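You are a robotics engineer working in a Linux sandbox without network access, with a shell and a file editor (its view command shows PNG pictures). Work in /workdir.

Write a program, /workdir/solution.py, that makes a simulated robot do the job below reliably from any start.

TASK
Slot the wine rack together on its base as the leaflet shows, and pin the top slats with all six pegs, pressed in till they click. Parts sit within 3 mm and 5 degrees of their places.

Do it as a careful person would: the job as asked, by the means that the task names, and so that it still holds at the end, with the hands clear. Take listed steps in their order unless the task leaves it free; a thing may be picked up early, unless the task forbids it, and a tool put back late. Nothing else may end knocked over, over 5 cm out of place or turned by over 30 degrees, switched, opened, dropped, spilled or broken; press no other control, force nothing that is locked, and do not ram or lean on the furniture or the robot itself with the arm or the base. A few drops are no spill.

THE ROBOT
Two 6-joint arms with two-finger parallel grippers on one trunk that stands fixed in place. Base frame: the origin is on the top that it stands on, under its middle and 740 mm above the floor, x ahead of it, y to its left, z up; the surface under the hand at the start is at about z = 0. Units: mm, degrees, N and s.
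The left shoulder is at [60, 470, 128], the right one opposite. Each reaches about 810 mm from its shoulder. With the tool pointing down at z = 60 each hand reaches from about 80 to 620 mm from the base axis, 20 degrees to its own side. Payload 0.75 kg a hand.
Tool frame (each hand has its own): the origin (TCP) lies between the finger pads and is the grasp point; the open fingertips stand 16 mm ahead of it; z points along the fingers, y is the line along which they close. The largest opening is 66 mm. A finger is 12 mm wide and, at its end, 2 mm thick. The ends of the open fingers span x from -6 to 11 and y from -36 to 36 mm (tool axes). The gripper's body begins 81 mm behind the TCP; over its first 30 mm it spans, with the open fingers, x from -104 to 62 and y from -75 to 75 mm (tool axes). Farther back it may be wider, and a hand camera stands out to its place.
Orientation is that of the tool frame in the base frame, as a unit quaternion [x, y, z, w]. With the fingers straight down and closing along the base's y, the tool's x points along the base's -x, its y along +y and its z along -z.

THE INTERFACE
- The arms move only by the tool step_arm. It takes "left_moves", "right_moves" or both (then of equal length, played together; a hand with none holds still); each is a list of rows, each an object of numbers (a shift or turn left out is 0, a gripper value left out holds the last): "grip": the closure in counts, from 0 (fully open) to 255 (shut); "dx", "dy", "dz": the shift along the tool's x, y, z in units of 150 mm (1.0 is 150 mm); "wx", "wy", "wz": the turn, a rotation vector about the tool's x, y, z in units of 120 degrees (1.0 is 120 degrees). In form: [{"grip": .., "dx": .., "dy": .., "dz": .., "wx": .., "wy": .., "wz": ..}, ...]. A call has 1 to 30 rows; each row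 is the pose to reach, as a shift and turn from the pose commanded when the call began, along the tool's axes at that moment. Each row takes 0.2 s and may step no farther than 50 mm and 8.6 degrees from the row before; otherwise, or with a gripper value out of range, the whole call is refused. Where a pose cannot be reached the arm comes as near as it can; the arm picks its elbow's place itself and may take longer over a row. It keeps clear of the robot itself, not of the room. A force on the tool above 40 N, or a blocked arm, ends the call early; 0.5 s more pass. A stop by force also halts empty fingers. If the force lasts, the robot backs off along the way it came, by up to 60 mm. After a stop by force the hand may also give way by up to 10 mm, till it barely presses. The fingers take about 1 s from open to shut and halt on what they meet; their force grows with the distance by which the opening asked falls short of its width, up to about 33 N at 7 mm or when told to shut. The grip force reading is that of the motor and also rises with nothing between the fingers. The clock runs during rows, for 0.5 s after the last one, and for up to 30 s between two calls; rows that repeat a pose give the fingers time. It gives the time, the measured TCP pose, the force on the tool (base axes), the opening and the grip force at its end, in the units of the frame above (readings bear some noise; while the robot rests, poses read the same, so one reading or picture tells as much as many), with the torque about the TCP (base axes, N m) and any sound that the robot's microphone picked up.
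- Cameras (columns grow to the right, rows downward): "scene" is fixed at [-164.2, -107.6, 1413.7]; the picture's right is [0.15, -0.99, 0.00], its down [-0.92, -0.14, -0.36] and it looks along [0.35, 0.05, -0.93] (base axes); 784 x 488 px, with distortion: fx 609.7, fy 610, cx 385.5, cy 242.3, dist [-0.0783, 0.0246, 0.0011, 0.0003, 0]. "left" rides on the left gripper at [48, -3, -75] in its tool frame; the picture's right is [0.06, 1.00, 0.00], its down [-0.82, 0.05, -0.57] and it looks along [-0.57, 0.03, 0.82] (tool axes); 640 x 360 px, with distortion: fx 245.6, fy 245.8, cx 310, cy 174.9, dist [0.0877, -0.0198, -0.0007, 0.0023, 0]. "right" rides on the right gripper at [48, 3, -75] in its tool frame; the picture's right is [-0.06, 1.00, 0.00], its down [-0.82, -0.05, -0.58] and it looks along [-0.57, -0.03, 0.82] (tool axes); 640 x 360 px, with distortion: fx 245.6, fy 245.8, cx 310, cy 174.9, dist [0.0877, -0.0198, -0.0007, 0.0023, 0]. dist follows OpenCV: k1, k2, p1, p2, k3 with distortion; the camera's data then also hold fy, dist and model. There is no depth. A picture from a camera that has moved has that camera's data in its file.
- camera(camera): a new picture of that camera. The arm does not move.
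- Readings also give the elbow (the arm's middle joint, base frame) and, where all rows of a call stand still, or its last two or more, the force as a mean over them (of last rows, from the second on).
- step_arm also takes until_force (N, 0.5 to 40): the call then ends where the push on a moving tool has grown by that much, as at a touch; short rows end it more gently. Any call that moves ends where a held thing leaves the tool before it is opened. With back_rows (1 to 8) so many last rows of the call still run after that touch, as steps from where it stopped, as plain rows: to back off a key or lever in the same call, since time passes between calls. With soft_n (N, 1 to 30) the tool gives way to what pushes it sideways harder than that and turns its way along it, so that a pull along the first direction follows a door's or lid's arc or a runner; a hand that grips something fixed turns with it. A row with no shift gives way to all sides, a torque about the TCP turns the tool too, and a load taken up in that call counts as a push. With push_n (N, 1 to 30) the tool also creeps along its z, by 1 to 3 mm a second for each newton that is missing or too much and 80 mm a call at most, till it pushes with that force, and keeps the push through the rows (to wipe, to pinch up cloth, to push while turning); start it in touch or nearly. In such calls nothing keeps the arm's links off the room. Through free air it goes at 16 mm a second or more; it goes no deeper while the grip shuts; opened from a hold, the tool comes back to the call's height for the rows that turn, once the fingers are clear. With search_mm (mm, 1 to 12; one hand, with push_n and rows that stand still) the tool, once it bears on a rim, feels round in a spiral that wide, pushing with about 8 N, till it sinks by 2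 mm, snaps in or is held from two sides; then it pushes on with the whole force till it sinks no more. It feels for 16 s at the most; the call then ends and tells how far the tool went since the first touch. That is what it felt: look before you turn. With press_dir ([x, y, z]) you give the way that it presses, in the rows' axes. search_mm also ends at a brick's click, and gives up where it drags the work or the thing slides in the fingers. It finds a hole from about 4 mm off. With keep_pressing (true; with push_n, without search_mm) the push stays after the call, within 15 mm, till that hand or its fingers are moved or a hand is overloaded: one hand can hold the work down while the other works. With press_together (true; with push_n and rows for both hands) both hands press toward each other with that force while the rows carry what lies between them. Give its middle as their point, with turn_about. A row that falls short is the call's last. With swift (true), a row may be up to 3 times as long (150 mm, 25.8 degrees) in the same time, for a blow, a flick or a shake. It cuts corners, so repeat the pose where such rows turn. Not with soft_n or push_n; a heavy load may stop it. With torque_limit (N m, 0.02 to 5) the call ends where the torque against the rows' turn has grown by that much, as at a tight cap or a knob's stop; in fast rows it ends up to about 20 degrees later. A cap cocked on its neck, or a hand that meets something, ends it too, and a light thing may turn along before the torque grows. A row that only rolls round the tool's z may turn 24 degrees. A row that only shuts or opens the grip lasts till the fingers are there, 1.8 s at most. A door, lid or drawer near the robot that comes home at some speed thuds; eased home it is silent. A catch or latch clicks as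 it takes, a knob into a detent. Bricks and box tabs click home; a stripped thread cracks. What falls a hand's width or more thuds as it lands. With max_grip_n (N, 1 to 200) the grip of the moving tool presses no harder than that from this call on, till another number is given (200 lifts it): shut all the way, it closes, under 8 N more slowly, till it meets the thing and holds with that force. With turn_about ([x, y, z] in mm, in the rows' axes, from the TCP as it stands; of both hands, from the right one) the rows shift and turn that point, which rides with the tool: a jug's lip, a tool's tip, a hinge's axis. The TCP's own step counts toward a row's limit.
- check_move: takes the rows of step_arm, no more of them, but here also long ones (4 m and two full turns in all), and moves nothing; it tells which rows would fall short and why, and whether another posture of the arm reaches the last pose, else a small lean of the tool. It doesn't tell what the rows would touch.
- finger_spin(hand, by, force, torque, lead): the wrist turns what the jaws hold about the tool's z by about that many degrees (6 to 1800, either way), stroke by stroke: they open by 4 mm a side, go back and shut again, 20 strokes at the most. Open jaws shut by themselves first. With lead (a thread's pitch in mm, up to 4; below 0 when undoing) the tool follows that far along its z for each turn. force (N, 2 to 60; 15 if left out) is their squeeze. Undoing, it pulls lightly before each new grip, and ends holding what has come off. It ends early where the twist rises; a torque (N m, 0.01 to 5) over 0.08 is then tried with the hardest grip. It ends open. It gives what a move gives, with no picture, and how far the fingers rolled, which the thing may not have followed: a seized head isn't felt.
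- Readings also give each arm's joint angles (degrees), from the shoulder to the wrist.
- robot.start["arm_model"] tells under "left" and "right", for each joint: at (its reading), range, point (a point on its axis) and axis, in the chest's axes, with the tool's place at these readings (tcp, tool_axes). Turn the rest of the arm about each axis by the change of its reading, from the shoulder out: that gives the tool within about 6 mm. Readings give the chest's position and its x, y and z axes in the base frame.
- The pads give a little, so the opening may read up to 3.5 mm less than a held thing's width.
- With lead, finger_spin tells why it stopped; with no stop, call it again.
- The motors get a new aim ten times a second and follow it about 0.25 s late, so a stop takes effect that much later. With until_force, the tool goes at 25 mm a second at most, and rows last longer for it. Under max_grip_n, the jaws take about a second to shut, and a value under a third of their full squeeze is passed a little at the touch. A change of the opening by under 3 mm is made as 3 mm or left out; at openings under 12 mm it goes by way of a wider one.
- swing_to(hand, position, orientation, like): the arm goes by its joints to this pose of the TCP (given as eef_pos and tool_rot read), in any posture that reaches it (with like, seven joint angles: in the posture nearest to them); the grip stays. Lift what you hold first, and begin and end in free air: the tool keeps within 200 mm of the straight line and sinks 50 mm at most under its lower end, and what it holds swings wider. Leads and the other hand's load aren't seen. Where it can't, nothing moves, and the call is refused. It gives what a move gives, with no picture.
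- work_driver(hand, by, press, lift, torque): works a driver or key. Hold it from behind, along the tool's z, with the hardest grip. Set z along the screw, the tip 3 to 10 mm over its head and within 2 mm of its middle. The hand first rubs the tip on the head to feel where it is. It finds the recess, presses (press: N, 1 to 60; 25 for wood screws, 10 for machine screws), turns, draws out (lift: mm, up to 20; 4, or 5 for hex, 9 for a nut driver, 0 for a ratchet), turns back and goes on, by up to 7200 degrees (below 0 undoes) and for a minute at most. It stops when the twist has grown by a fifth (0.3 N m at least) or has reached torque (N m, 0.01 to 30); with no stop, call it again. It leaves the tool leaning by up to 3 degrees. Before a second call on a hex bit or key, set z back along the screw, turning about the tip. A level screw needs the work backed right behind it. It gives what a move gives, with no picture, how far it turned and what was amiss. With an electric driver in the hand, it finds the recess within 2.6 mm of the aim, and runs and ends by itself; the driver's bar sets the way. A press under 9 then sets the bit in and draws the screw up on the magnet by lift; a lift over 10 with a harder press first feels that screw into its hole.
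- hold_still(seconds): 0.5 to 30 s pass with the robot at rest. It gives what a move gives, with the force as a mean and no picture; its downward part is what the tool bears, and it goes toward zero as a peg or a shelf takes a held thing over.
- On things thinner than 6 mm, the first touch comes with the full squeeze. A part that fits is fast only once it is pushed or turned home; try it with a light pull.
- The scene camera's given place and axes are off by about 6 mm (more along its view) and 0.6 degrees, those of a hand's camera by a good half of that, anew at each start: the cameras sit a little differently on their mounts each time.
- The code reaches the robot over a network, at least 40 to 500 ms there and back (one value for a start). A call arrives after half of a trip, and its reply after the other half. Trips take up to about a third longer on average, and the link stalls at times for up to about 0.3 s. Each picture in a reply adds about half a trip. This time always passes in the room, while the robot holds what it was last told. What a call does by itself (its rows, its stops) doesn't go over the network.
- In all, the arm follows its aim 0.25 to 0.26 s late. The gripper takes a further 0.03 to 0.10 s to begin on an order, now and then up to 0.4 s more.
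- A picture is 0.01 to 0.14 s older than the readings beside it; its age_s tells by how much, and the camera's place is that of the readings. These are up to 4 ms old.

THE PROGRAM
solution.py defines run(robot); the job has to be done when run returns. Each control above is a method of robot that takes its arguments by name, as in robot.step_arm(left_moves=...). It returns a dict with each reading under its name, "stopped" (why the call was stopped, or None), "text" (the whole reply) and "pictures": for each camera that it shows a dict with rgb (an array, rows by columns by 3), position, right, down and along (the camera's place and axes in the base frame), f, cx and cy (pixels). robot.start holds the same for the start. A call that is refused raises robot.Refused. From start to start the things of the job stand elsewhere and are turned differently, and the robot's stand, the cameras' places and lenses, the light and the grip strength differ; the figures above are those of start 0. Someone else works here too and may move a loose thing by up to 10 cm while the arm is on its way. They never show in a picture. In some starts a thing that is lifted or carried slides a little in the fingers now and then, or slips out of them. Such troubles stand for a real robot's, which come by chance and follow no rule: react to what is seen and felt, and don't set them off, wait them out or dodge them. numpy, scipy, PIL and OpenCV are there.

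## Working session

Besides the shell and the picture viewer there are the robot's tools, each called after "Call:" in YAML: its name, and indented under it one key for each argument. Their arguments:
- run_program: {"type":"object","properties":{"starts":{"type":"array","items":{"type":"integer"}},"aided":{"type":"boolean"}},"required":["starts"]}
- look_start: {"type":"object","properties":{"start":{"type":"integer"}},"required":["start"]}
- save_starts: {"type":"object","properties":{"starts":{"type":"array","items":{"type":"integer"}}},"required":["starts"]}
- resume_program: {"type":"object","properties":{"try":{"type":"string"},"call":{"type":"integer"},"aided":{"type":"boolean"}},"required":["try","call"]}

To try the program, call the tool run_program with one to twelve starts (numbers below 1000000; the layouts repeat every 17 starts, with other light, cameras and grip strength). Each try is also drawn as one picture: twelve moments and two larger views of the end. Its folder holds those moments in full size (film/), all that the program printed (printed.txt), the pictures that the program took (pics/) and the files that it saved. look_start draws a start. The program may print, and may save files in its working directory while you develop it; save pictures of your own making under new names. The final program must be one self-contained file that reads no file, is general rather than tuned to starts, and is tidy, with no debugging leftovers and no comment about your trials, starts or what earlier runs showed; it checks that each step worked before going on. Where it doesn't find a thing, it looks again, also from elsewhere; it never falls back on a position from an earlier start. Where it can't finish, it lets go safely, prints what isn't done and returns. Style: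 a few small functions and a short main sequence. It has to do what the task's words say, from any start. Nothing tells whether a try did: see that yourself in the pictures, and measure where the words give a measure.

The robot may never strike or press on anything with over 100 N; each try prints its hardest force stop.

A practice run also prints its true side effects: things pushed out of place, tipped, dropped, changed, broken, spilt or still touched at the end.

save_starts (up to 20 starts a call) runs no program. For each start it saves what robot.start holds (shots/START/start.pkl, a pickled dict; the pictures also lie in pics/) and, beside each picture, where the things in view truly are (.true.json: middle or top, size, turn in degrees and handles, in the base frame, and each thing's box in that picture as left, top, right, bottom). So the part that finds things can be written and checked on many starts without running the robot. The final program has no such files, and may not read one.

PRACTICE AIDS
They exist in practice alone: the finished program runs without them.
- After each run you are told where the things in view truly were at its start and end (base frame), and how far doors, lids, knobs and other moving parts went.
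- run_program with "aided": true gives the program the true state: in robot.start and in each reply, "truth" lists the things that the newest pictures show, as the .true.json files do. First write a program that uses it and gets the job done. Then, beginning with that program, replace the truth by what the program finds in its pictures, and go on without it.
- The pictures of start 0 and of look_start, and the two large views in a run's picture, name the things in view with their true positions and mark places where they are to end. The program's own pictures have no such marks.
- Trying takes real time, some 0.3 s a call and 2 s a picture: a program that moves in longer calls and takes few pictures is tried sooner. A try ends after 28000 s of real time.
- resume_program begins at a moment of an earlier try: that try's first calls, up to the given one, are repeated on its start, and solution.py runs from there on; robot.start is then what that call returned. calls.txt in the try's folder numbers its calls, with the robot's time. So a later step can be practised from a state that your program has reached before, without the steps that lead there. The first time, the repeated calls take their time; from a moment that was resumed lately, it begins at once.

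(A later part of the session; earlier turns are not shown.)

```bash
cd /workdir; cat src/e_find.py
```

```text
# ---------------------------------------------------------------- finding parts on the table

CELL, CORNER, CELLS = 3.0, np.array([-12.0, -696.0]), (268, 464)


def unexplained(sight, known):
    """The picture's class maps without what the robot and the known parts account for."""
    sight.refresh()
    classes = sight.classes.copy()
    for part in known:
        classes[sight.silhouette(apply(part.T, part.kind.points)), :BARE] = 0
    for hull, T in sight.robot_solids():
        classes[sight.silhouette(apply(T, hull.corners))] = 0
    return classes


def votes(sights, maps, colour, level):
    """From -1 to 1 for each cell at this height: is it filled with this colour, as seen from all sides?"""
    x, y = np.meshgrid(*((np.arange(n // 4) * 4 + 1.5) * CELL + c for n, c in zip(CELLS, CORNER)))
    total = np.zeros(CELLS[::-1] + (3,), np.float32)
    for sight, classes in zip(sights, maps):
        local = apply(inverse(sight.T), np.dstack([x, y, 0 * x + level])).astype(np.float32)
        sharpness = cv2.resize(np.minimum(sight.focal[0] / norm(local), 1) * (local[..., 2] > 0), CELLS)[..., None]
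        total += sharpness * cv2.remap(classes, cv2.resize(sight.pixels(local), CELLS), None, cv2.INTER_LINEAR)
    return (total[..., colour] - total[..., BARE]) / (total.sum(2) + 0.4)


def stencils(kind, rest):
    """For a few heights, weights that reward the part's section and punish the space round it."""
    reach = int(norm(apply(rest, kind.edges[:, :3])[:, :2]).max() / CELL) + 6
    x, y = np.meshgrid(*[np.arange(-reach, reach + 1) * CELL] * 2)
    top = apply(rest, kind.edges[:, :3])[:, 2].max()
    levels = (0.35 * top, 0.8 * top, top + 22)
    distances = [distance_to(kind.wood, apply(inverse(rest), np.dstack([x, y, 0 * x + z]))) for z in levels]
    near = cv2.dilate(np.uint8(np.minimum(*distances[:2]) < 0), np.ones((9, 9), np.uint8)) > 0
    out = []
    for level, distance in zip(levels, distances):
        inside, ring = distance < 0, near & (distance > 3)
        weights = inside / max(inside.sum(), 1) - 0.5 * ring / ring.sum()
        out.append((level, np.float32(weights * (0.4 if inside.any() else 0.2) * 1.4)))
    return out


def candidates(sights, known, kind, rest):
    """Likely poses of a part of this kind on the table, best first."""
    maps = [unexplained(sight, known) for sight in sights]
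    layers = [(votes(sights, maps, kind.colour, level), weights) for level, weights in stencils(kind, rest)]
    headings = {PEG: range(0, 360, 15), LEAFLET: range(-130, -49, 3)}.get(kind, range(0, 180, 3))
    best, best_heading = np.full(CELLS[::-1], -9, np.float32), np.zeros(CELLS[::-1])
    for heading in headings:
        score = 0
        for layer, weights in layers:
            M = cv2.getRotationMatrix2D((len(weights) // 2,) * 2, -heading, 1)
            score += cv2.filter2D(layer, -1, cv2.warpAffine(weights, M, weights.shape), borderType=cv2.BORDER_CONSTANT)
        best_heading[score > best] = heading
        best = np.maximum(best, score)
    j, i = np.nonzero((best == cv2.dilate(best, np.ones((7, 7), np.uint8))) & (best > 0.05))
    order = np.argsort(-best[j, i])[:40]
    i, j = i[order], j[order]
    return shift(CORNER[0] + CELL * i, CORNER[1] + CELL * j) @ turn('z', best_heading[j, i]) @ rest


def overlap(part, others):
    """How deep the part reaches into any of the others."""
    return max([-distance_to(b.kind.solids, apply(inverse(b.T) @ a.T, a.kind.inner_points)).min()
                for other in others for a, b in ((part, other), (other, part))], default=-99)


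def remember(*things):
    return [(thing, dict(vars(thing))) for thing in things]


def restore(states):
    for thing, state in states:
        vars(thing).update(state)


class Scene:
    """The parts, the cameras, and what is believed about them."""

    def __init__(self, start):
        self.arms = [Arm('left', 1, start), Arm('right', -1, start)]
        self.overview = SceneCamera(start)
        self.parts = [Part(kind) for kind, count in (
            (BASE, 1), (HOLDER, 1), (DRILLED, 2), (NOTCHED, 2), (RAIL, 4), (SLAT, 3), (LEAFLET, 1), (PEG, 6))
            for _ in range(count)]
        self.base, self.table_colour, self.random = self.parts[0], {}, np.random.default_rng(0)
        self.belief, self.phantoms = Belief([*self.arms, self.overview, *self.parts]), []

    def known(self, but=()):
        return [part for part in self.parts if part.T is not None and part not in but]

    def missing(self):
        return [part for part in self.parts if part.T is None]

    def loose(self):
        return [part for part in self.known() if part.kind in HOLDS and not part.home]

    def rack(self):
        return [self.base] + [part for part in self.known() if part.slot is not None]

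    def fast(self):
        """The parts that cannot move but with the base: pressed pegs, and parts with others on top."""
        top = max((part.slot[2, 3] for part in self.rack()[1:]), default=0)
        return [part for part in self.parts if part.home and (part.kind is PEG or part.slot[2, 3] < top)]

    def solids(self, but=()):
        return [solid for part in self.known([*but, *(arm.load for arm in self.arms)]) for solid in part.solids()]

    def other(self, arm):
        return self.arms[arm is self.arms[0]]

    def room(self, arm, solids, other_at=None):
        """What this arm has to keep clear of; the other arm is taken to be parked unless its posture is given."""
        other = self.other(arm)
        if other_at is None:
            return Room(TABLE + FIXTURES + solids + other.solids(other.parked()))
        return Room(TABLE + FIXTURES + solids + other.solids(other_at) + (other.load.solids() if other.load else []))

    def set_down(self, part, T, doubt):
        """Takes the part to be resting at about T."""
        part.T = T
        self.belief.forget(part, 0)
        self.slide([part], doubt)

    def slide(self, parts, doubt):
        """Allows for the parts having slid over the table together by about doubt."""
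        heading = 120 / norm(parts[0].kind.high - parts[0].kind.low)
        self.belief.loosen(parts, doubt * np.array([1, 1, 0.01, 0.005, 0.005, heading]), shift(*parts[0].middle()))

    def traces(self, sights, parts):
        return [trace for sight in sights for trace in sight.trace(parts, self.known(parts))]

    def realign(self, parts, sights, reaches, covariance=None, samples=200):
        """Moves doubtful parts together to where they fit these pictures best, and tells how well."""
        traces = sorted(self.traces(sights, parts), key=lambda trace: -trace.weight.sum())[:4 + 2 * len(parts)]
        frame = parts[0].T
        views = [inverse(trace.sight.T) @ frame for trace in traces]

        def score(steps, reach):
            moves = twist(steps)
            return sum(t.evidence(A @ moves @ inverse(A), reach) for t, A in zip(traces, views)) + np.zeros(len(steps))

        best = best_step(score, self.belief.covariance(parts[0]) if covariance is None else covariance, reaches, samples)
        for part in parts:
            part.T = frame @ twist(best) @ inverse(frame) @ part.T
        return score(best[None], 1.5)[0] / (agreement(traces)[1] + 20)

    def learn_colours(self, sights):
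        for owner in (*self.arms, self.overview):
            colours = np.vstack([sight.table_colours() for sight in sights if sight.owner is owner])
            redness = colours[:, 0] / colours[:, 1]
            self.table_colour[owner] = np.median(colours[redness < np.percentile(redness, 50)], 0)
        for sight in sights:
            sight.classify(self.table_colour[sight.owner])

    def calibrate(self, owner, sights, seed=0):
        """Learns a camera's true geometry from its pictures of the known parts; tells how well they fit then."""
        for share, reaches in ((1.0, (14, 12, 10, 8, 6)), (0.1, (6, 5, 4, 3, 2, 2))):
            traces = self.traces(sights, self.known())
            step = best_step(lambda steps, reach: sum(t.evidence(twist(-steps @ t.sight.leverage.T), reach)
                                                      for t in traces) + np.zeros(len(steps)),
                             share * self.belief.covariance(owner), reaches, 400, seed)
            self.belief.push(owner, step)
        self.belief.update(self.traces(sights, self.known()), (3, 2, 2), keep=False)
        traces = self.traces(sights, self.known())
        self.belief.update(traces, (1.5, 1, 1), keep=False)
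        return agreement(traces)[0]

    def find_base(self, sights):
        """Finds the base in the overview and calibrates both arms on it."""
        overviews, guesses = [sight for sight in sights if sight.owner is self.overview], []
        for source in (overviews, sights):
            for T in candidates(source, [], BASE, BASE.rest)[:4]:
                self.set_down(self.base, T, 15.0)
                guesses.append((self.realign([self.base], overviews[-2:], (6, 4, 2.5, 1.5)), self.base.T))
        for _, T in sorted(guesses, key=lambda guess: -guess[0])[:3]:
            self.set_down(self.base, T, 15.0)
            before = remember(self.belief, self.overview, *self.arms, *sights)
            self.belief.update(self.traces(overviews, [self.base]), (2, 1, 1))
            if all(self.calibrate_surely(arm, [s for s in sights if s.owner is arm]) for arm in self.arms):
                return
            restore(before)
        self.base.T = None

    def calibrate_surely(self, arm, sights):
        things = self.belief, self.base, self.overview, *self.arms, *sights
        before, tries = remember(*things), []
        while len(tries) < 5 and not any(fit > 0.75 for fit, _ in tries):
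            restore(before)
            tries.append((self.calibrate(arm, sights, len(tries)), remember(*things)))
        fit, state = max(tries, key=lambda attempt: attempt[0])
        restore(state)
        self.belief.update(self.traces(sights, [self.base]), (1,))
        return fit > 0.55

    def place_missing(self, missing, sights, rejected):
        """Puts each missing part on the best free candidate."""
        for kind in dict.fromkeys(part.kind for part in missing):
            found = iter(candidates(sights, self.known(), kind, kind.rest))
            for part in [part for part in missing if part.kind is kind]:
                if not any(self.try_candidate(part, T, sights, rejected) for T in found):
                    part.T = None

    def try_candidate(self, part, T, sights, rejected):
        part.T, small, fits = T, part.kind is PEG, []
        if any(kind is part.kind and norm(part.middle() - at) < 10 for kind, at in rejected):
            return False
        if overlap(part, self.known([part])) > (2.5 if small or part.kind is SLAT else 3.5):
            return False
        about = shift(*part.middle())
        for T in [T] + [about @ turn('z', 180) @ inverse(about) @ T] * small:
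            self.set_down(part, T, 6.0 if part.kind in (PEG, LEAFLET) else 2.5)
            fits.append((self.realign([part], sights, (4, 2.5, 1.5)), part.T))
        fit, T = max(fits, key=lambda fit: fit[0])
        self.set_down(part, T, 3.0)
        return not small or fit > 0.4 and overlap(part, self.known([part])) < 2.5

    def sort_boards(self, boards, sights):
        """Tells the drilled boards from the notched ones by their top edges."""
        def fit(part, kind):
            guess = Part(kind)
            guess.T = part.T
            traces = [trace for sight in sights for trace in sight.trace([guess], self.known([part]))]
            for trace in traces:
                trace.equations(1)
            return agreement(traces)[0]

        kinds = sorted((part.kind for part in boards), key=lambda kind: kind is NOTCHED)
        for part, kind in zip(sorted(boards, key=lambda p: fit(p, NOTCHED) - fit(p, DRILLED)), kinds):
            part.kind = kind

    def recalibrate_overview(self, sights):
        self.belief.forget(self.overview, np.diag(self.overview.DOUBT ** 2) / 4)
        overviews = [sight for sight in sights if sight.owner is self.overview]
        self.calibrate(self.overview, overviews[-1:])
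        self.belief.update(self.traces(overviews, self.known()), (1,))

    def find(self, sights):
        """Looks for all missing parts in these pictures: first the large ones, then the pegs."""
        traces = []
        for small in (False, True):
            rejected = list(self.phantoms)
            for _ in range(4):
                missing = [part for part in self.missing() if (part.kind is PEG) == small]
                self.place_missing(missing, sights, rejected)
                fresh = [part for part in missing if part.T is not None]
                if not fresh:
                    break
                traces = self.fit_fresh(fresh, sights)
                for part in fresh:
                    share, amount = agreement(traces, [part])
                    if share < (0.53 if small else 0.45) or amount < 15:
                        rejected.append((part.kind, part.middle()))
                        part.T = None
                    elif part.lost_at is not None and norm(part.middle() - part.lost_at) < 4:
                        part.plainness *= 0.6
        self.belief.update([trace for trace in traces if trace.part.T is not None], (1,))

    def fit_fresh(self, fresh, sights):
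        self.belief.update(self.traces(sights, self.known()), (2, 1.5), keep=False)
        self.sort_boards([part for part in fresh if part.kind in (NOTCHED, DRILLED)], sights)
        for part in fresh:
            if part.kind is not PEG:
                self.realign([part], sights, (2.5, 1.5), np.diag([64.0, 0, 0, 0, 0, 0]), 50)
        traces = self.traces(sights, self.known())
        self.belief.update(traces, (1.5, 1, 1), keep=False)
        return traces

    def follow(self, sights, doubtful=()):
        """Follows all parts in new pictures; those that are no longer where they were count as missing."""
        for part in self.known(self.rack() + [arm.load for arm in self.arms]):
            self.slide([part], 0.15)
        self.slide(self.rack(), 0.3)
        for arm in self.arms:
            self.belief.P[arm_joints := self.belief.slots[arm][:6], arm_joints] += 0.01 ** 2
        for part in doubtful:
            self.realign([part], sights, (6, 4, 2.5, 1.5))
        traces = self.traces(sights, self.known())
        self.belief.update(traces, (2.5, 1.5, 1, 1))
        for part in self.astray(traces):
            self.chase(part, sights)
        return traces

    def astray(self, traces):
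        """The parts that are not where they were thought to be. The base stands for all that is fast on it."""
        fast, out = self.fast(), []
        for part in self.known(fast):
            share, amount = agreement(traces, [part, *fast * (part is self.base)])
            least_share, least_amount = (0.22, 25) if part.kind is PEG else (0.35, 60)
            if share < least_share * part.plainness and amount > least_amount:
                out.append(part)
        return out

    def chase(self, part, sights):
        """Seeks a part ever farther from where it was; if it is not there, it counts as missing."""
        group = self.rack() if part is self.base else [part]
        before = remember(self.belief, self.overview, *self.arms, *self.parts, *sights)
        holder = next((arm for arm in self.arms if arm.load is part), None)
        for far in (1, 4, 8)[:2 + (part is self.base)]:
            if holder:
                self.belief.loosen(group, [4 * far, 1, 4 * far, 2, 6 * far + 12 * (part.kind is PEG), 2], holder.pose())
            elif part.slot is not None:
                self.belief.loosen(group, far * np.array([3, 2, 3, 3, 2, 2]), part.T @ shift(*part.kind.middle))
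            else:
                self.slide(group, 7.0 * (far if part is self.base else 1))
            self.realign(group, sights, (10, 7, 5, 3, 2, 1.5), samples=300 * far)
            traces = self.traces(sights, group)
            self.belief.update(traces, (2.5, 1.5, 1, 1))
            share, amount = agreement(traces)
            if share > 0.45 and amount > 15:
                return
            restore(before)
        if holder or part is self.base:
            part.plainness *= 0.8
            raise Trouble('the %s cannot be made out' % part.kind.name)
        part.lose()
```

```bash
cd /workdir; cat src/f_plan.py src/g_rack.py
```

```text
# ---------------------------------------------------------------- keeping clear

def cloud(hull, spacing):
    """Points spread over the skin of a convex solid."""
    corners = hull.corners
    points = (corners + np.linspace(0, 1, 41)[:, None, None, None] * (corners[:, None] - corners)).reshape(-1, 3)
    points = points[hull.distance(points) > -1]
    return np.vstack([corners, points[np.unique(np.round(points / spacing), axis=0, return_index=True)[1]]])


FINGER_CLOUDS = [cloud(hull, 11) for hull in FINGERS]
HAND_CLOUDS = [cloud(hull, 14) for frame, hull in LINKS if frame == 5]
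ARM_CLOUDS = [(frame, cloud(hull, 32)) for frame, hull in LINKS if 1 < frame < 5]
TABLE = [(box_hull((-60, -900, -300), (900, 900, -3)), np.eye(4))]
FIXTURES = [(box_hull(low, high), np.eye(4)) for low, high in (
    ((815, -900, 0), (900, 900, 900)), ((-300, 780, 0), (900, 900, 900)), ((-300, -900, 0), (900, -780, 900)),
    ((-300, -50, 0), (48, 50, 900)), ((-300, -200, 250), (0, 200, 900)))] + [
    (round_hull([(radius, 0), (radius, height)]), shift(60, y))
    for y in (470, -470) for radius, height in ((108, 12), (68, 78), (52, 160))]


def hand(tools, opening):
    """The pieces of a hand at these poses, fingers first, each as points, poses and extra room wanted."""
    fingers = [(points, tools @ shift(0, side * opening / 2), 0) for points, side in zip(FINGER_CLOUDS, (1, -1))]
    return fingers + [(points, tools, 3) for points in HAND_CLOUDS]


def bodies(arm, q, opening, load=None):
    """The moving pieces of an arm in these postures."""
    F = arm.frames(q)
    out = hand(F[5], opening) + [(points, F[frame], 10) for frame, points in ARM_CLOUDS]
    return out + ([(load.kind.points, F[5] @ arm.grip, 0)] if load else [])


class Room:
    """Posed solids to keep clear of."""

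    def __init__(self, solids):
        self.solids = [solid for solid, _ in solids]
        self.into = inverse(np.array([T @ solid.T for solid, T in solids]))
        self.low, self.high = (np.array([[getattr(s, end)] for s in self.solids]) for end in ('low', 'high'))

    def gaps(self, pieces, enough=25.0):
        """How near the pieces come to anything, for each of their poses."""
        gap = np.full(len(pieces[0][1]), enough)
        for points, poses, extra in pieces:
            middle = (points.min(0) + points.max(0)) / 2
            local = (poses @ np.r_[middle, 1] @ np.swapaxes(self.into, 1, 2))[..., :3]
            rough = norm(local - np.clip(local, self.low, self.high)) - norm(points - middle).max() - extra
            for k in np.flatnonzero((rough < gap).any(1)):
                near = np.flatnonzero((rough[k] < gap) & (gap > 0))
                A = self.into[k] @ poses[near]
                exact = self.solids[k].distance(points @ np.swapaxes(A[:, :3, :3], 1, 2) + A[:, None, :3, 3])
                gap[near] = np.minimum(gap[near], exact.min(1) - extra)
        return gap


OWN_FOOT = Room([(round_hull([(r, -128), (r, top)]), np.eye(4)) for r, top in ((123, -35), (53, 48))])
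LEVERS = np.array([10, 10, 8, 4, 5, 2.5])


def allowed(q, opening):
    """The robot keeps a hand away from the foot of its arm, and goes by its readings in that."""
    return OWN_FOOT.gaps(hand(chain(q)[5], opening), 1.0) > 0


def between(a, b, step=10.0):
    return np.linspace(a, b, 2 + int(norm((b - a) * LEVERS) / step))


def stopovers(arm, ends, spread, random, count=150):
    """Random postures above both ends of a way and in between."""
    far = random.uniform(0, 1, (count, 1, 1))
    moves = far * (random.normal(0, 45 * spread, (count, 2, 3)) + [0, 0, 220])
    backed = arm.frames(ends)[5] @ shift(0, 0, -100 * far[..., 0] * random.uniform(0, 1, (count, 2)))
    above = arm.solve(shift(*np.moveaxis(moves, -1, 0)) @ backed)
    first, last = np.where(np.isnan(above), ends, above).swapaxes(0, 1)
    q = (first + random.uniform(-0.1, 1.1, (3, count, 1)) * (last - first)).reshape(-1, 6)
    q = np.vstack([*above, q + spread * random.normal([0, -12, -8, 0, 0, 0], [6, 14, 14, 8, 12, 15], q.shape)])
    return q[np.all((q > LOWEST) & (q < HIGHEST), 1)]


def shortest_way(nodes, passable):
    """Indices that lead from node 0 to node 1, trying each link only when it is wanted."""
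    lengths, checked = norm((nodes[:, None] - nodes) * LEVERS) + 1, set()
    lengths[lengths > np.sort(lengths, 1)[:, :20].max(1, keepdims=True)] = np.inf
    for _ in range(150):
        before, way = dijkstra(lengths, directed=False, indices=1, return_predecessors=True)[1], [0]
        while before[way[-1]] >= 0:
            way.append(before[way[-1]])
        blocked = [link for link in zip(way, way[1:]) if link not in checked and not passable(*nodes[list(link)])]
        checked.update(zip(way, way[1:]))
        if not blocked:
            return way[:len(way) * (len(way) > 1)]
        for a, b in blocked:
            lengths[a, b] = lengths[b, a] = np.inf


def route(arm, goal, room):
    """Postures that lead the arm to the goal clear of the room."""
    random, ends = np.random.default_rng(0), np.array([arm.q, goal])
    if np.isnan(goal).any():
        raise NoWay('out of reach of the %s arm' % arm.name)
    end_gaps = room.gaps(bodies(arm, ends, arm.width, arm.load))
    if end_gaps[1] < -2:
        raise NoWay('no room for the %s arm' % arm.name)

    def clear(q):
        away = norm((q[:, None] - ends) * LEVERS)
        wanted = np.minimum((0.7 * end_gaps - 1 + 0.06 * away).min(1), 20)
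        gaps = room.gaps(bodies(arm, q, arm.width, arm.load), 21.0)
        return (gaps >= wanted) & (allowed(q, arm.width) | (away.min(1) < 25))

    def passable(a, b):
        return clear(between(a, b)).all()

    if passable(*ends):
        return ends
    for spread in (0.7, 1.0, 1.5, 2.0):
        q = stopovers(arm, ends, spread, random)
        nodes = np.vstack([ends, q[clear(q)]])
        way = shortest_way(nodes, passable)
        if way:
            short = [0]
            while short[-1] < len(way) - 1:
                short.append(next(k for k in range(len(way) - 1, short[-1], -1)
                                  if k == short[-1] + 1 or passable(nodes[way[short[-1]]], nodes[way[k]])))
            return nodes[way][short]
    raise NoWay('no way for the %s arm' % arm.name)


# ---------------------------------------------------------------- choosing grasps

def backed_off(tool):
    """Where the empty hand comes from and goes back to."""
    return shift(0, 0, 12) @ tool @ shift(0, 0, -38)


def lifted(tool):
    return shift(0, 0, 30) @ tool


def over_table(tools):
    """The tool poses, raised where the fingertips would meet the table."""
    tips = tools[..., 2, :] @ np.array([(x, y, 16, 1) for x in TIP_X + TIP_WIDTH / 2 * np.array([-1, 1])
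                                        for y in (-10, 10)]).T
    return shift(0, 0, np.maximum(1 - tips.min(-1), 0)) @ tools


class Holds:
    """Ways to hold one kind of part: tool poses in the part's frame, with their openings and costs."""

    def __init__(self, kind, thickness, tools, openings, costs, rough=False):
        tools = tools @ shift(-TIP_X)
        free = Room([(solid, np.eye(4)) for solid in kind.solids]).gaps(hand(tools, 0)[2:]) > 3
        self.thickness, self.tools = thickness, tools[free]
        self.openings, self.costs, self.rough = (a[free] for a in np.broadcast_arrays(openings, costs, rough))


def upright_holds(kind, offsets):
    """Rails and boards are held by their faces; where it is tight, nearer to the top and opened less."""
    x, lean, spin, tight = combinations(offsets, np.arange(-60, 61, 10.0), (0, 180), (0, 1))
    tools = pointing(x, 0, kind.high[2] - 17 + 5 * tight, 0, lean, spin) @ shift(0, 0, -5 * tight)
    return Holds(kind, 15, tools, 28 - 5 * tight, (lean / 40) ** 2 + (x / 40) ** 2 + 2 * tight)


def slat_holds():
    x, lean, spin = combinations((-60, -30, 0, 30, 60), np.arange(-60, 61, 10.0), (0, 180))
    tips = pointing(x, 0, 2 + TIP_WIDTH / 2 * np.abs(np.sin(np.radians(lean))), 0, lean, spin)
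    return Holds(SLAT, 40, tips @ shift(0, 0, -16), 49, (lean / 40) ** 2 + (x / 40) ** 2)


def peg_holds():
    """Pegs are held by the head. Held askew, by the shaft or end to end, one can only be brought nearer."""
    ways = [(32.5, skew, 28, abs(skew) / 10) for skew in range(-20, 21, 10)]
    ways += [(15, skew, 22 + abs(skew) / 4, 2 + (skew / 30) ** 2) for skew in range(-60, 61, 10)]
    ways += [(19.5, skew, 50, 3 + abs(abs(skew) - 90) / 5) for skew in (-80, -70, 70, 80, 90)]
    way, back, lean, spin = combinations(range(len(ways)), (0, 180), np.arange(0, 56, 5.0), (0, 180))
    along, skew, opening, cost = np.array(ways)[way].T
    x, _, z = apply(PEG.rest, along[:, None] * [0, 0, 1]).T
    beyond = (z - 1.5 - TIP_WIDTH / 2 * np.sin(np.radians(lean))) / np.cos(np.radians(lean))
    tools = pointing(x, 0, z, 180 + skew + back, lean, spin) @ shift(0, 0, beyond - 16)
    rough = (cost > 0) | (back > 0) | (lean < 10)
    return Holds(PEG, 16, inverse(PEG.rest) @ tools, opening, ((lean - 30 * ~rough) / 40) ** 2 + cost, rough)


HOLDS = {RAIL: upright_holds(RAIL, (-84, 0, 84)), SLAT: slat_holds(), PEG: peg_holds(),
         **{kind: upright_holds(kind, (-30, 0, 30)) for kind in (NOTCHED, DRILLED)}}


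def rate(arm, tools, openings, room=None):
    """How awkward it is to come to each of these tool poses; infinite where it cannot be done."""
    shape, tools = tools.shape[:-2], tools.reshape(-1, 4, 4)
    q = arm.solve(np.array([tools, shift(0, 0, 14) @ tools, lifted(tools), backed_off(tools)]))
    cost = (6 / (np.minimum(q - LOWEST, HIGHEST - q).min(0) + 3)).sum(1) + np.ptp(q, axis=0).max(1) / 30
    able = np.ptp(q, axis=0).max(1) < 35
    if room and able.any():
        q, opening = q[:, able].reshape(-1, 6), np.tile(np.broadcast_to(openings, shape).ravel()[able], 4)
        gap = (room.gaps(bodies(arm, q, opening), 8.0) * allowed(q, opening)).reshape(4, -1).min(0)
        cost[able] += np.where(gap > 2.5, 2 / np.maximum(gap - 2, 0.5), np.inf)
    return np.where(able, cost, np.inf).reshape(shape)


def rate_holds(arm, kind, poses, room, chosen):
    """For each pose of a part and each hold, what it costs; holds not chosen are left infinite."""
    holds = HOLDS[kind]
    costs = np.full((len(poses), len(holds.costs)), np.inf)
    costs[:, chosen] = rate(arm, poses[:, None] @ holds.tools[chosen], holds.openings[chosen], room)
    return costs + holds.costs / 2


# ---------------------------------------------------------------- the rack

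def board_slots(z):
    return shift(np.array([-HALF_SPAN, HALF_SPAN]), 0, z) @ turn('z', 90)


RAIL_ROWS, SLAT_ROWS = np.array([-RAIL_GAP, RAIL_GAP]), np.array([-SLAT_PITCH, 0, SLAT_PITCH])
STAGES = [(kind, list(slots)) for kind, slots in (
    (RAIL, shift(0, RAIL_ROWS, 20)), (NOTCHED, board_slots(60)), (RAIL, shift(0, RAIL_ROWS, 120)),
    (DRILLED, board_slots(160)), (SLAT, shift(0, SLAT_ROWS, 233)),
    (PEG, shift(*combinations((-HALF_SPAN, HALF_SPAN), SLAT_ROWS), 219)))]
PEG_PROUD, PEG_TOP = 14.0, np.array([0, 0, 38.0])


def joints(xs, ys, z):
    return np.stack(combinations(xs, ys, [z]), 1)


# Where each kind of part bears on what lies under it, and where it bears the next ones.
ENDS = (-HALF_SPAN, HALF_SPAN)
FEET = {RAIL: joints(ENDS, 0, 8), NOTCHED: joints(RAIL_ROWS, 0, 8), DRILLED: joints(RAIL_ROWS, 0, 8),
        SLAT: joints(ENDS, 0, 0), PEG: joints(0, 0, 26)}
SEATS = {BASE: joints(ENDS, RAIL_ROWS, 28), RAIL: joints(ENDS, 0, 48), NOTCHED: joints(RAIL_ROWS, 0, 68),
         DRILLED: joints(SLAT_ROWS, 0, 73), SLAT: joints(ENDS, 0, 12)}


def fitted_slot(scene, kind, slot):
    """The pose of a slot, going by where the parts under it truly are."""
    T = scene.base.T @ slot
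    seats = np.vstack([apply(part.T, SEATS[part.kind]) for part in scene.rack() if part.kind in SEATS])
    seats = apply(inverse(T), seats)
    off = np.array([min(seats - foot, key=norm) for foot in FEET[kind]])
    off *= norm(off)[:, None] < 5
    skew = (off[-1, 1] - off[0, 1]) / (np.ptp(FEET[kind][:, 0]) + 1e-9)
    return T @ shift(*off.mean(0)) @ turn('z', np.degrees(skew))


def misfit(scene, part, slot):
    """How far the part's feet are from their seats, along the slot's axes."""
    feet = apply(inverse(fitted_slot(scene, part.kind, slot)) @ part.T, FEET[part.kind])
    return np.abs(feet[np.argsort(feet[:, 0])] - FEET[part.kind]).max(0)


def turned_about(kind, T):
    """The poses in which a part of this kind is let go in the slot T."""
    if kind is PEG:
        return T @ shift(0, 0, PEG_PROUD) @ turn('z', np.arange(0, 360, 15.0))
    return T @ turn('z', np.array([0, 180.0]))


class Carry:
    """A plan to take a part with one hold and to let it go at a pose."""

    def __init__(self, cost, arm, part, hold, goal, slot=None):
        self.cost, self.arm, self.part, self.goal, self.slot = cost, arm, part, goal, slot
        self.tool, self.opening = HOLDS[part.kind].tools[hold], HOLDS[part.kind].openings[hold]


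def cheapest(plans):
    return min((plan for plan in plans if plan and plan.cost < np.inf), key=lambda plan: plan.cost, default=None)


def rate_picks(scene, part, solids, rough=False):
    """For each arm and hold, what it costs to take the part; holds like those that have failed cost more."""
    holds = HOLDS[part.kind]
    costs = {arm: rate_holds(arm, part.kind, part.T[None], scene.room(arm, solids), ~holds.rough | rough)[0]
             for arm in scene.arms}
    for arm, tool in part.failed_holds:
        costs[arm] += 2 * (norm(untwist(inverse(tool) @ holds.tools)) < 22)
    return costs


def rate_slot(scene, kind, slot, solids):
    """For each arm and hold, the cost of the best way to put a part into this slot, and its pose then."""
    poses, out = turned_about(kind, scene.base.T @ slot), {}
    for arm in scene.arms:
        costs = rate_holds(arm, kind, poses, scene.room(arm, solids), ~HOLDS[kind].rough)
        out[arm] = costs.min(0), poses[costs.argmin(0)]
    return out


def plan_carry(scene, parts, slots):
    """The easiest way to get one of the parts into one of the slots, or else to where that is easier."""
    kind, solids, plans = parts[0].kind, scene.solids(), []
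    places = [rate_slot(scene, kind, slot, solids) for slot in slots]
    for part in parts:
        for arm, pick in rate_picks(scene, part, solids).items():
            for slot, (place, poses) in zip(slots, (rated[arm] for rated in places)):
                hold = np.argmin(pick + place)
                plans.append(Carry(pick[hold] + place[hold], arm, part, hold, poses[hold], slot))
    best = cheapest(plans)
    if best and best.cost < 9:
        return best
    return cheapest([best] + [plan_relay(scene, part, places, scene.solids([part])) for part in parts])


def free_spots(scene, kind, solids):
    """Poses on the table that have room for a part, and how crowded they are."""
    x, y, heading = scene.random.uniform((110, -420, 0), (560, 420, 360), (6000, 3)).T
    spots = shift(x, y) @ turn('z', heading) @ kind.rest
    gaps = Room(FIXTURES + solids).gaps([(kind.points[::3], spots, 0)], 40.0)
    return spots[gaps > 12], 20 / gaps[gaps > 12]


def plan_aside(scene, arm):
    """Where the arm can best set down what it holds."""
    spots, crowding = free_spots(scene, arm.load.kind, scene.solids())
    tools = over_table(spots @ inverse(arm.grip))
    costs = crowding + norm(tools[:, :3, 3] - arm.pose()[:3, 3]) / 200
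    best = np.argsort(costs + rate(arm, tools, 0))[:400]
    costs = costs[best] + rate(arm, tools[best], arm.width + 10, scene.room(arm, scene.solids()))
    if costs.min(initial=np.inf) == np.inf:
        raise NoWay('no room to set the %s down' % arm.load.kind.name)
    return spots[best[np.argmin(costs)]]


def plan_relay(scene, part, places, later):
    """A move to a spot on the table from which, amid the later solids, the part can go to one of the places."""
    kind, others = part.kind, scene.solids([part])
    picks = rate_picks(scene, part, scene.solids(), rough=True)
    onward = {arm: np.min([rated[arm][0] for rated in places], 0) for arm in scene.arms}
    if min(cost.min() for cost in picks.values()) == np.inf:
        return None
    spots, crowding = free_spots(scene, kind, others + later)

    def leg(costs, poses, solids):
        best = {arm: (cost <= np.sort(cost)[5]) & (cost < np.inf) for arm, cost in costs.items()}
        return np.array([cost + rate_holds(arm, kind, poses, solids and scene.room(arm, solids), best[arm])
                         for arm, cost in costs.items()])

    hope = leg(picks, spots, None).min((0, 2)) + leg(onward, spots, None).min((0, 2)) + crowding
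    for batch in np.array_split(np.argsort(hope)[:720], 6):
        total = leg(picks, spots[batch], others) + (leg(onward, spots[batch], later).min((0, 2)) + crowding[batch])[:, None]
        if total.size and total.min() < np.inf:
            arm, spot, hold = np.unravel_index(np.argmin(total), total.shape)
            return Carry(0.7 * total.min() + 4, scene.arms[arm], part, hold, spots[batch[spot]])


def plan_press(scene, peg):
    """The arm that can best press on this peg's head, and its pose then with the head at the origin."""
    tools = pointing(0, 0, 0, *combinations(np.arange(0, 360, 15.0), np.arange(0, 71, 10.0), (0, 90, 180, 270)))
    corners = joints((TIP_X - TIP_WIDTH / 2, TIP_X + TIP_WIDTH / 2), (-2, 2), 16) @ np.swapaxes(tools[:, :3, :3], 1, 2)
    lowest = corners[..., 2:] < corners[..., 2:].min(1, keepdims=True) + 0.3
    tools[:, :3, 3] = -(corners * lowest).sum(1) / lowest.sum(1)
    heads = shift(*apply(scene.base.T @ peg.slot, PEG_TOP)) @ shift(0, 0, np.array([[0], [12]]))
    costs = np.array([rate(arm, heads @ tools, 0, scene.room(arm, scene.solids([peg]))).max(0) + 8 * (1 + tools[:, 2, 2])
                      for arm in scene.arms])
    if costs.min() == np.inf:
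        raise NoWay('a peg cannot be pressed')
    arm, way = np.unravel_index(np.argmin(costs), costs.shape)
    return scene.arms[arm], tools[way]


def plan_clearing(scene, part):
    """A move for a part that would be hard to get at once the rack has grown; None if there is no need."""
    order = [kind for kind, _ in STAGES]
    staying = [s for p in scene.known() if p.kind not in order[:order.index(part.kind) + 1] for s in p.solids()]
    slots = [T for kind, slots in STAGES if kind is part.kind for T in slots]
    height = slots[-1][2, 3] + part.kind.high[2]
    later = staying + [(box_hull((-135, -95, 0), (135, 95, height)), scene.base.T)]
    now, then = (min(cost.min() for cost in rate_picks(scene, part, solids, True).values()) for solids in (staying, later))
    if then > now + 1:
        return plan_relay(scene, part, [rate_slot(scene, part.kind, T, staying) for T in slots], later)
```

```bash
cd /workdir; cat src/h_robot.py; cat dev/hooks.py; cat dev/lg.sh; cat dev/footer.py; cat build.py
```

```text
# ---------------------------------------------------------------- moving and looking

def efforts(postures):
    """For each step of a path, the share of the longest row that it takes."""
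    T = chain(postures)[5]
    steps = untwist(inverse(T[:-1]) @ T[1:])
    return np.maximum(norm(steps[:, :3]) / 49, norm(steps[:, 3:]) / 8.4)


def resample(values, marks, wanted):
    return np.array([np.interp(wanted, marks, column) for column in values.T]).T


def spread_rows(paths, pace):
    """Equally many postures along each path, closer together at both ends."""
    paths = [np.vstack([between(a, b, 4.0) for a, b in zip(path, path[1:])]) for path in paths]
    marks = [np.r_[0, np.cumsum(efforts(path) + 1e-6)] for path in paths]
    counts = np.arange(1, int(max(mark[-1] for mark in marks) / pace) + 4)
    progress = np.cumsum(np.minimum(np.minimum(counts, counts[::-1]), 3))
    return [resample(path, mark, mark[-1] * progress / progress[-1]) for path, mark in zip(paths, marks)]


class Rig:
    """The robot, driven by the true geometry that the scene holds."""

    def __init__(self, robot):
        self.robot, self.scene, self.last_sight = robot, Scene(robot.start), {}
        self.arms = self.scene.arms

    def call(self, control, **arguments):
        try:
            reply = getattr(self.robot, control)(**arguments)
        except self.robot.Refused as refusal:
            raise Trouble(str(refusal))
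        for arm in self.arms:
            arm.read(reply)
            if arm.load and arm.load.T is not None:
                arm.load.T = arm.pose() @ arm.grip
        return reply

    def swing(self, arm, command):
        """Goes to a posture by its joints; this also makes sure of what the arm is commanded to."""
        T = arm.as_read(command)
        self.call('swing_to', hand=arm.name, position=T[:3, 3].tolist(),
                  orientation=Rotation.from_matrix(T[:3, :3]).as_quat().tolist(), like=list(arm.angles))
        arm.command = command

    def play(self, commands):
        """Sends joint commands as rows; gives the last reply."""
        paths = {arm: np.vstack([arm.command, rows]) for arm, rows in commands.items()}
        pieces = np.ceil(np.max([efforts(path) for path in paths.values()], 0) + 1e-6).astype(int)
        wanted = np.concatenate([k + np.arange(1, n + 1) / n for k, n in enumerate(pieces)])
        for chunk in np.array_split(wanted, 1 + len(wanted) // 21):
            moves = {}
            for arm, path in paths.items():
                rows = resample(path, np.arange(len(path)), chunk)
                steps = untwist(inverse(arm.as_read(arm.command)) @ arm.as_read(rows)) / np.repeat([150, 120], 3)
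                moves[arm.name + '_moves'] = [dict(zip(('dx', 'dy', 'dz', 'wx', 'wy', 'wz'), s)) for s in steps.tolist()]
                arm.command = rows[-1]
            reply = self.call('step_arm', **moves)
            if reply['stopped'] or 'out of reach' in reply['text']:
                for arm in paths:
                    arm.command = arm.q if reply['stopped'] else arm.q + lag(arm.q, 0)
                raise Trouble('the arm was stopped: %s' % (reply['stopped'] or 'out of reach'))
        return reply

    def glide(self, paths, pace=0.7, free=True):
        """Takes arms along paths of postures. What is left over in free air is made up for from then on."""
        rows = spread_rows([np.vstack([arm.q, path]) for arm, path in paths.items()], pace)
        reply = self.play({arm: arm.commands_for(postures) for arm, postures in zip(paths, rows)})
        for arm, postures in zip(paths, rows):
            arm.bias = np.clip(0.85 * arm.bias + 0.4 * free * np.abs(arm.ways) * (arm.q - postures[-1]), -0.4, 0.4)
        return reply

    def travel(self, arm, posture):
        scene = self.scene
        self.glide({arm: route(arm, posture, scene.room(arm, scene.solids(), scene.other(arm).q))[1:]})

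    def park(self, arm):
        if np.abs(arm.q - arm.parked()).max() > 3:
            self.travel(arm, arm.parked())

    def make_room(self, arm, postures):
        """Parks the other arm if it is in the way of these postures."""
        other = self.scene.other(arm)
        if Room(other.solids(other.q)).gaps(bodies(arm, postures, OPEN)).min() < 25:
            self.park(other)

    def straight(self, arm, T, pace=0.2, free=True):
        here = arm.pose()
        path = arm.solve(here @ twist(np.linspace(0, 1, 7)[1:, None] * untwist(inverse(here) @ T)))
        if np.isnan(path).any():
            raise NoWay('out of reach of the %s arm' % arm.name)
        return self.glide({arm: path}, pace, free)

    def settle(self, arm, T, within=0.7, free=True):
        """Brings the tool to T as exactly as the joints allow; height and turn matter less."""
        for _ in range(5):
            here = arm.pose()
            error = np.r_[here[:3, 3] - T[:3, 3], untwist(inverse(T) @ here)[3:]]
            if norm(error * [1, 1, 0.4, 0.6, 0.6, 0.6]) < within:
                break
            self.straight(arm, T, free=free)

    def wiggle(self, arm, T):
        """Circles about T, so that what bears on a chamfer slides in."""
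        k = np.arange(18)
        radius = np.minimum(3, 1.5 * np.minimum(k + 1, k[::-1]))
        path = arm.solve(shift(radius * np.cos(k * np.pi / 4), radius * np.sin(k * np.pi / 4)) @ T)
        if not np.isnan(path).any():
            self.play({arm: arm.commands_for(path)})

    def bear_down(self, arm, T, force):
        """Makes the fingertips, at T, push straight down with this force."""
        above, q = arm.solve(shift(0, 0, np.array([10, 0])) @ T)
        ways = np.round(0.55 * np.clip((q - above) / NEGLIGIBLE, -1, 1))
        strain = joint_torques(q, HAND + 16, [0, 0, -force]) / STIFFNESS
        return self.play({arm: np.linspace(arm.command, q + lag(q, ways) - arm.bias + strain, 6)[1:]})

    def open_to(self, arm, width):
        if abs(width - arm.width) > 1.5 or not width:
            counts = round(float(np.clip((OPEN - width) / 0.26, 0, 255))) if width else 255
            self.call('step_arm', **{arm.name + '_moves': [{'grip': counts}]})

    def pictures(self, *owners):
        sights = []
        for owner in owners:
            picture = self.call_camera(owner.name)
            sights.append(Sight(owner, picture, self.arms))
            self.last_sight[owner] = sights[-1]
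            if self.scene.table_colour:
                sights[-1].classify(self.scene.table_colour[owner])
        return sights

    def call_camera(self, name):
        return self.robot.camera(camera=name)['pictures'][name]

    def look(self, *owners, doubtful=()):
        """Brings the scene up to date with new pictures."""
        traces = self.scene.follow(self.pictures(*owners), doubtful)
        for arm in self.arms:
            if arm.load and arm.load.T is not None:
                arm.grip = inverse(arm.pose()) @ arm.load.T
        return traces

    def watch(self, arm, point, distance, part=None, keep_out=()):
        """Brings this arm's camera to where it has a good view of the point, or of the part there."""
        scene, other = self.scene, self.scene.other(arm)
        heading, lean, far, spin = combinations(np.arange(0, 360, 15.0), (25, 40, 52, 64, 76), (1, 1.25, 1.6), (0, 180))
        eyes = pointing(*point, heading, lean, spin) @ shift(0, 0, -distance * far) @ turn('y', 18)
        q = arm.solve(eyes @ shift(*-arm.mount[:3, 3]))
        able = np.flatnonzero(np.minimum(q - LOWEST, HIGHEST - q).min(1) > 4)
        room = scene.room(arm, scene.solids() + list(keep_out), other.q)
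        able = able[(room.gaps(bodies(arm, q[able], OPEN), 30.0) >= 30) & allowed(q[able], OPEN)]
        crossing = norm(np.cross(unit(eyes[:, :3, 3] - point), unit(other.camera(other.q)[0][:3, 3] - point)))
        worth = (0.4 + crossing) / far * np.sin(np.radians(lean)) ** 0.3 - norm((q - arm.q) * LEVERS) / 5000
        able = able[np.argsort(-worth[able])][:24]
        if part:
            worth[able] *= [self.view_of(part, arm, q[k]) * far[k] + 1 for k in able]
        self.open_to(arm, OPEN)
        for k in able[np.argsort(-worth[able])][:4]:
            try:
                return self.glide({arm: route(arm, q[k], room)[1:]})
            except NoWay:
                continue

    def view_of(self, part, arm, q):
        """How much of the part's edges the arm's camera would see from this posture."""
        sight = copy.copy(self.last_sight[arm])
        sight.q, sight.postures = q, [(a, q if a is arm else a.q) for a in self.arms]
        return agreement(self.scene.traces([sight], [part]))[1]


"""Development logging round the real program."""
import os,sys,time,pickle,json,traceback,copyreg
import numpy as np,cv2
np.set_printoptions(precision=1,suppress=True,linewidth=200)
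def install(G):
    cfg=json.load(open('/workdir/dev/cfg.json'))
    st=dict(calls=0,clock=0,looks=0,rig=None);f=[None];data=[]
    def log(*a):
        if f[0] is None: f[0]=open('log.txt','a')
        print('[%d %.0fs]'%(st['calls'],st['clock']),*a,file=f[0],flush=True)
    G['log']=log;G['ST']=st
    Rig,Scene=G['Rig'],G['Scene'];inverse,untwist,agreement,apply=G['inverse'],G['untwist'],G['agreement'],G['apply']
    def name(p): return '%s%d'%(p.kind.name[0],st['rig'].scene.parts.index(p))
    def wrap(owner,key,before=None,after=None):
        d=owner if isinstance(owner,dict) else None
        orig=d[key] if d else getattr(owner,key)
        def w(*a,**k):
            m=before(*a,**k) if before else None
            r=orig(*a,**k)
            if after: after(r,m,*a,**k)
            return r
        if d: d[key]=w
        else: setattr(owner,key,w)
    class Proxy:
        def __init__(s,robot): s.r=robot;s.start=robot.start;s.Refused=robot.Refused
        def __getattr__(s,n):
            def w(**k):
                try: r=getattr(s.r,n)(**k)
                except s.Refused as e: log('REFUSED',n,e);raise
                st['calls']+=1
                if 'clock' in r: st['clock']=r['clock']
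                if r.get('stopped'): log('STOP',r['stopped'],r['text'][:400])
                extra=[l for l in r.get('text','').split('\n') if any(w in l.lower() for w in ('click','thud','sound','short','crack','heard','left the'))]
                if extra: log('TEXT',extra)
                if r.get('truth'): st['truth']=r['truth']
                return r
            return w
    def after_call(r,m,rig,control,**k):
        data.append(dict(n=st['calls'],control=control,moved=[a for a in k if 'moves' in a],arms=[dict(q=a.q,c=a.command,strain=a.ways,bias=a.bias,w=a.width,load=a.load and a.load.kind.name,F=r[a.name+'_force'],M=r[a.name+'_torque']) for a in rig.arms]))
    wrap(Rig,'call',None,after_call)
    def after_straight(r,m,rig,arm,T,pace=.2,free=True):
        P=arm.pose();log('  straight',arm.name[0],'d',T[:3,3]-m[:3,3],'err',P[:3,3]-T[:3,3],untwist(inverse(T)@P)[3:],'F',np.array(r[arm.name+'_force']),'' if free else 'CONTACT')
    wrap(Rig,'straight',lambda rig,arm,*a,**k:arm.pose(),after_straight)
    wrap(Rig,'travel',None,lambda r,m,rig,arm,q:log('  travel',arm.name[0],arm.pose()[:3,3],'err',arm.pose()[:3,3]-arm.frames(q)[5][:3,3]))
    wrap(Rig,'open_to',None,lambda r,m,rig,arm,w:log('  grip',arm.name[0],w,'->',arm.width))
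    def draw(s,traces):
        im=np.clip(s.image,0,255).astype(np.uint8)[...,::-1];im=cv2.resize(im,None,fx=2,fy=2,interpolation=cv2.INTER_CUBIC)
        for t in traces:
            if t.sight is s and t.part.T is not None:
                t.place();e,c=t.match(1)
                for u,a,b in zip(t.at,e,c): cv2.circle(im,tuple(np.round(u*2+.5).astype(int)),1,(0,255,0) if abs(a)<1 and b>.15 else (255,0,0),-1)
        return im
    def before_look(rig,*o,**k): return {p:p.T for p in rig.scene.known()},[a.grip for a in rig.arms]
    def after_look(tr,m,rig,*o,**k):
        S=rig.scene;out=[]
        for p,T in m[0].items():
            sh,am=agreement(tr,[p])
            if p.T is None: out.append('%s LOST(%.2f/%d)'%(name(p),sh,am));continue
            d=p.middle()-apply(T,p.kind.middle)
            if np.abs(d).max()>.8 or (sh<.5 and am>25) or any(a.load is p for a in rig.arms): out.append('%s %s %.2f/%d'%(name(p),d,sh,am))
        for a,g in zip(rig.arms,m[1]):
            if a.load and a.load.T is not None: out.append('inhand %s'%untwist(a.grip@st['plan'].tool))
        p=st.get('plan')
        if p and p.slot is not None and p.part.T is not None:
            ft=apply(inverse(G['fitted_slot'](S,p.part.kind,p.slot))@p.part.T,G['FEET'][p.part.kind]);ft=ft[np.argsort(ft[:,0])]-G['FEET'][p.part.kind]
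            if np.abs(ft).max()<50: out.append('feet %s'%ft.ravel())
        sights=list(dict.fromkeys(t.sight for t in tr))
        log('  look',' '.join('%s:%.2f'%(s.owner.name[0],agreement([t for t in tr if t.sight is s])[0]) for s in sights),'|',' ; '.join(out))
        os.makedirs('ov',exist_ok=True)
        if cfg.get('overlays',True):
            for s in sights: cv2.imwrite('ov/%04d_%s.jpg'%(st['calls'],s.owner.name),draw(s,tr),[cv2.IMWRITE_JPEG_QUALITY,85])
    wrap(Rig,'look',before_look,after_look)
    wrap(Rig,'watch',None,lambda r,m,rig,arm,*a,**k:log('  watch',arm.name[0],arm.pose()[:3,3],'NONE' if r is None else ''))
    wrap(Scene,'chase',lambda S,p,s:log('  chase',name(p)))
    wrap(Scene,'find',lambda S,s:[p for p in S.parts if p.T is None],lambda r,m,S,s:log('find',' '.join('%s%s'%(name(p),'?' if p.T is None else p.middle()[:2].round().astype(int)) for p in m)))
    KINDS={k.name:k for k in G.values() if isinstance(k,G['Kind'])};SLOTS=[T for _,s in G['STAGES'] for T in s]
    def snapshot(rig):
        S=rig.scene;os.makedirs('snap',exist_ok=True)
        plain=lambda o:{k:v for k,v in vars(o).items() if isinstance(v,(np.ndarray,float,int,bool,str,type(None)))}
        pickle.dump(dict(parts=[dict(plain(p),kind=p.kind.name,slot=None if p.slot is None else [k for k,T in enumerate(SLOTS) if T is p.slot][0]) for p in S.parts],
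            arms=[plain(a) for a in S.arms],overview=S.overview.T,P=S.belief.P,colours=[S.table_colour[o] for o in (*S.arms,S.overview)],start=st['start']),open('snap/%04d.pkl'%st['calls'],'wb'))
    def reload(path,robot):
        d=pickle.load(open(path,'rb'));st['start']=robot.start=d['start'];rig=Rig(robot);S=rig.scene
        for p,v in zip(S.parts,d['parts']): vars(p).update(v,kind=KINDS[v['kind']],slot=None if v['slot'] is None else SLOTS[v['slot']])
        for a,v in zip(S.arms,d['arms']): vars(a).update(v)
        S.overview.T,S.belief.P=d['overview'],d['P'];S.table_colour=dict(zip((*S.arms,S.overview),d['colours']));st['calls']=int(path[-8:-4])
        return rig
    G['reload_snapshot']=reload
    def before_carry(rig,p):
        st['plan']=p;snapshot(rig)
        log('CARRY',p.arm.name,name(p.part),p.part.middle(),'->',apply(p.goal,p.part.kind.middle),'relay' if p.slot is None else 'slot','cost %.1f'%p.cost,'lean %.0f/%.0f'%tuple(np.degrees(np.arccos(-(T@p.tool)[2,2])) for T in (p.part.T,p.goal)),'at',p.tool[:3,3],'cpu %.0f'%time.process_time())
        if cfg.get('stop_at')==p.part.kind.name and p.slot is not None: raise KeyboardInterrupt
    def after_carry(r,m,rig,p):
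        st['plan']=None;st['n']=st.get('n',0)+1
        if st['n']>=cfg.get('carries',999): snapshot(rig);raise KeyboardInterrupt
    wrap(G,'carry_out',before_carry,after_carry)
    wrap(G,'press',lambda rig,p:(snapshot(rig),log('PRESS',name(p))),lambda r,m,rig,p:log('  pressed',p.home))
    wrap(Rig,'bear_down',None,lambda r,m,rig,arm,T,F:log('  bear',arm.name[0],F,'err',arm.pose()[:3,3]-T[:3,3],'F',np.array(r[arm.name+'_force']),'lean %.0f'%np.degrees(np.arccos(-T[2,2]))))
    if cfg.get('presspics'): wrap(Rig,'bear_down',None,lambda r,m,rig,arm,T,F:(rig.scene.belief.loosen([p for p in rig.scene.rack() if p.kind.name=='peg' and not p.home],[1,1,4,0,0,0],T*0+np.eye(4)),rig.look(rig.scene.other(arm))))
    def after_attempt(r,m,rig,*a):
        if len(rig.scene.known())<len(rig.scene.parts):
            snapshot(rig);log('MISSING',[name(p) for p in rig.scene.parts if p.T is None]);st['miss']=st.get('miss',0)+1
            if st['miss']>=cfg.get('misses',3): raise KeyboardInterrupt
    wrap(G,'find_missing',None,after_attempt)
    wrap(G,'inspect',None,lambda r,m,rig:log('INSPECT',' '.join('%s%s'%(name(p),G['misfit'](rig.scene,p,p.slot)) for p in rig.scene.rack()[1:])))
    wrap(G,'recover',lambda rig:log('RECOVER'))
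    wrap(Rig,'wiggle',None,lambda r,m,rig,arm,T:log('  wiggle err',arm.pose()[:3,3]-T[:3,3]))
    def prn(*a,**k): log('PRINT',*a);print('[%d]'%st['calls'],*[str(x)[:110] for x in a])
    G['print']=prn
    main=G['run']
    def run(robot):
        robot=Proxy(robot)
        if cfg.get('resume'):
            rig=reload(cfg['resume'],robot);G['Rig']=lambda r:rig;st['rig']=rig
            G['survey']=lambda rig:rig.pictures(*rig.arms)
        else:
            st['start']={k:v for k,v in robot.start.items() if k!='pictures'};st['start']['pictures']={c:{k:v for k,v in p.items() if k!='rgb'} for c,p in robot.start['pictures'].items()}
            wrap(Rig,'__init__',lambda rig,r:st.update(rig=rig))
        try:
            if cfg.get('script'): exec(open(cfg['script']).read(),dict(G,rig=st['rig'],robot=robot,snapshot=snapshot))
            else: main(robot)
        except KeyboardInterrupt: pass
        except Exception: log(traceback.format_exc());print(traceback.format_exc()[-500:])
        finally:
            pickle.dump(data,open('data.pkl','wb'));print('calls',st['calls'],'clock',st['clock'],'cpu %.0f'%time.process_time())
            if st['rig'] and st['rig'].scene.table_colour:
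                S=st['rig'].scene;print('home',' '.join(name(p) for p in S.parts if p.home))
    return run
#!/bin/sh
# lg.sh run from to : log lines by call number
awk -v a=$2 -v b=$3 '{n=substr($1,2)+0} n>=a && n<=b' /workdir/runs/$1/log.txt | grep -v "  grip\|  watch [lr] \[[^]]*\] $" | sed 's/  */ /g; s/\[ /[/g' | cut -c1-${4:-230}


import sys; sys.path.insert(0,'/workdir/dev')
import hooks
run=hooks.install(globals())
import glob,sys
src=''.join(open(f).read() for f in sorted(glob.glob('/workdir/src/[a-y]_*.py'))).rstrip()+'\n'
open('/workdir/dev/rack.py','w').write(src)
if len(sys.argv)>1:
    extra=''.join(open(f).read() for f in sys.argv[1:] if f!='final')
    open('/workdir/solution.py','w').write(src+extra)
```

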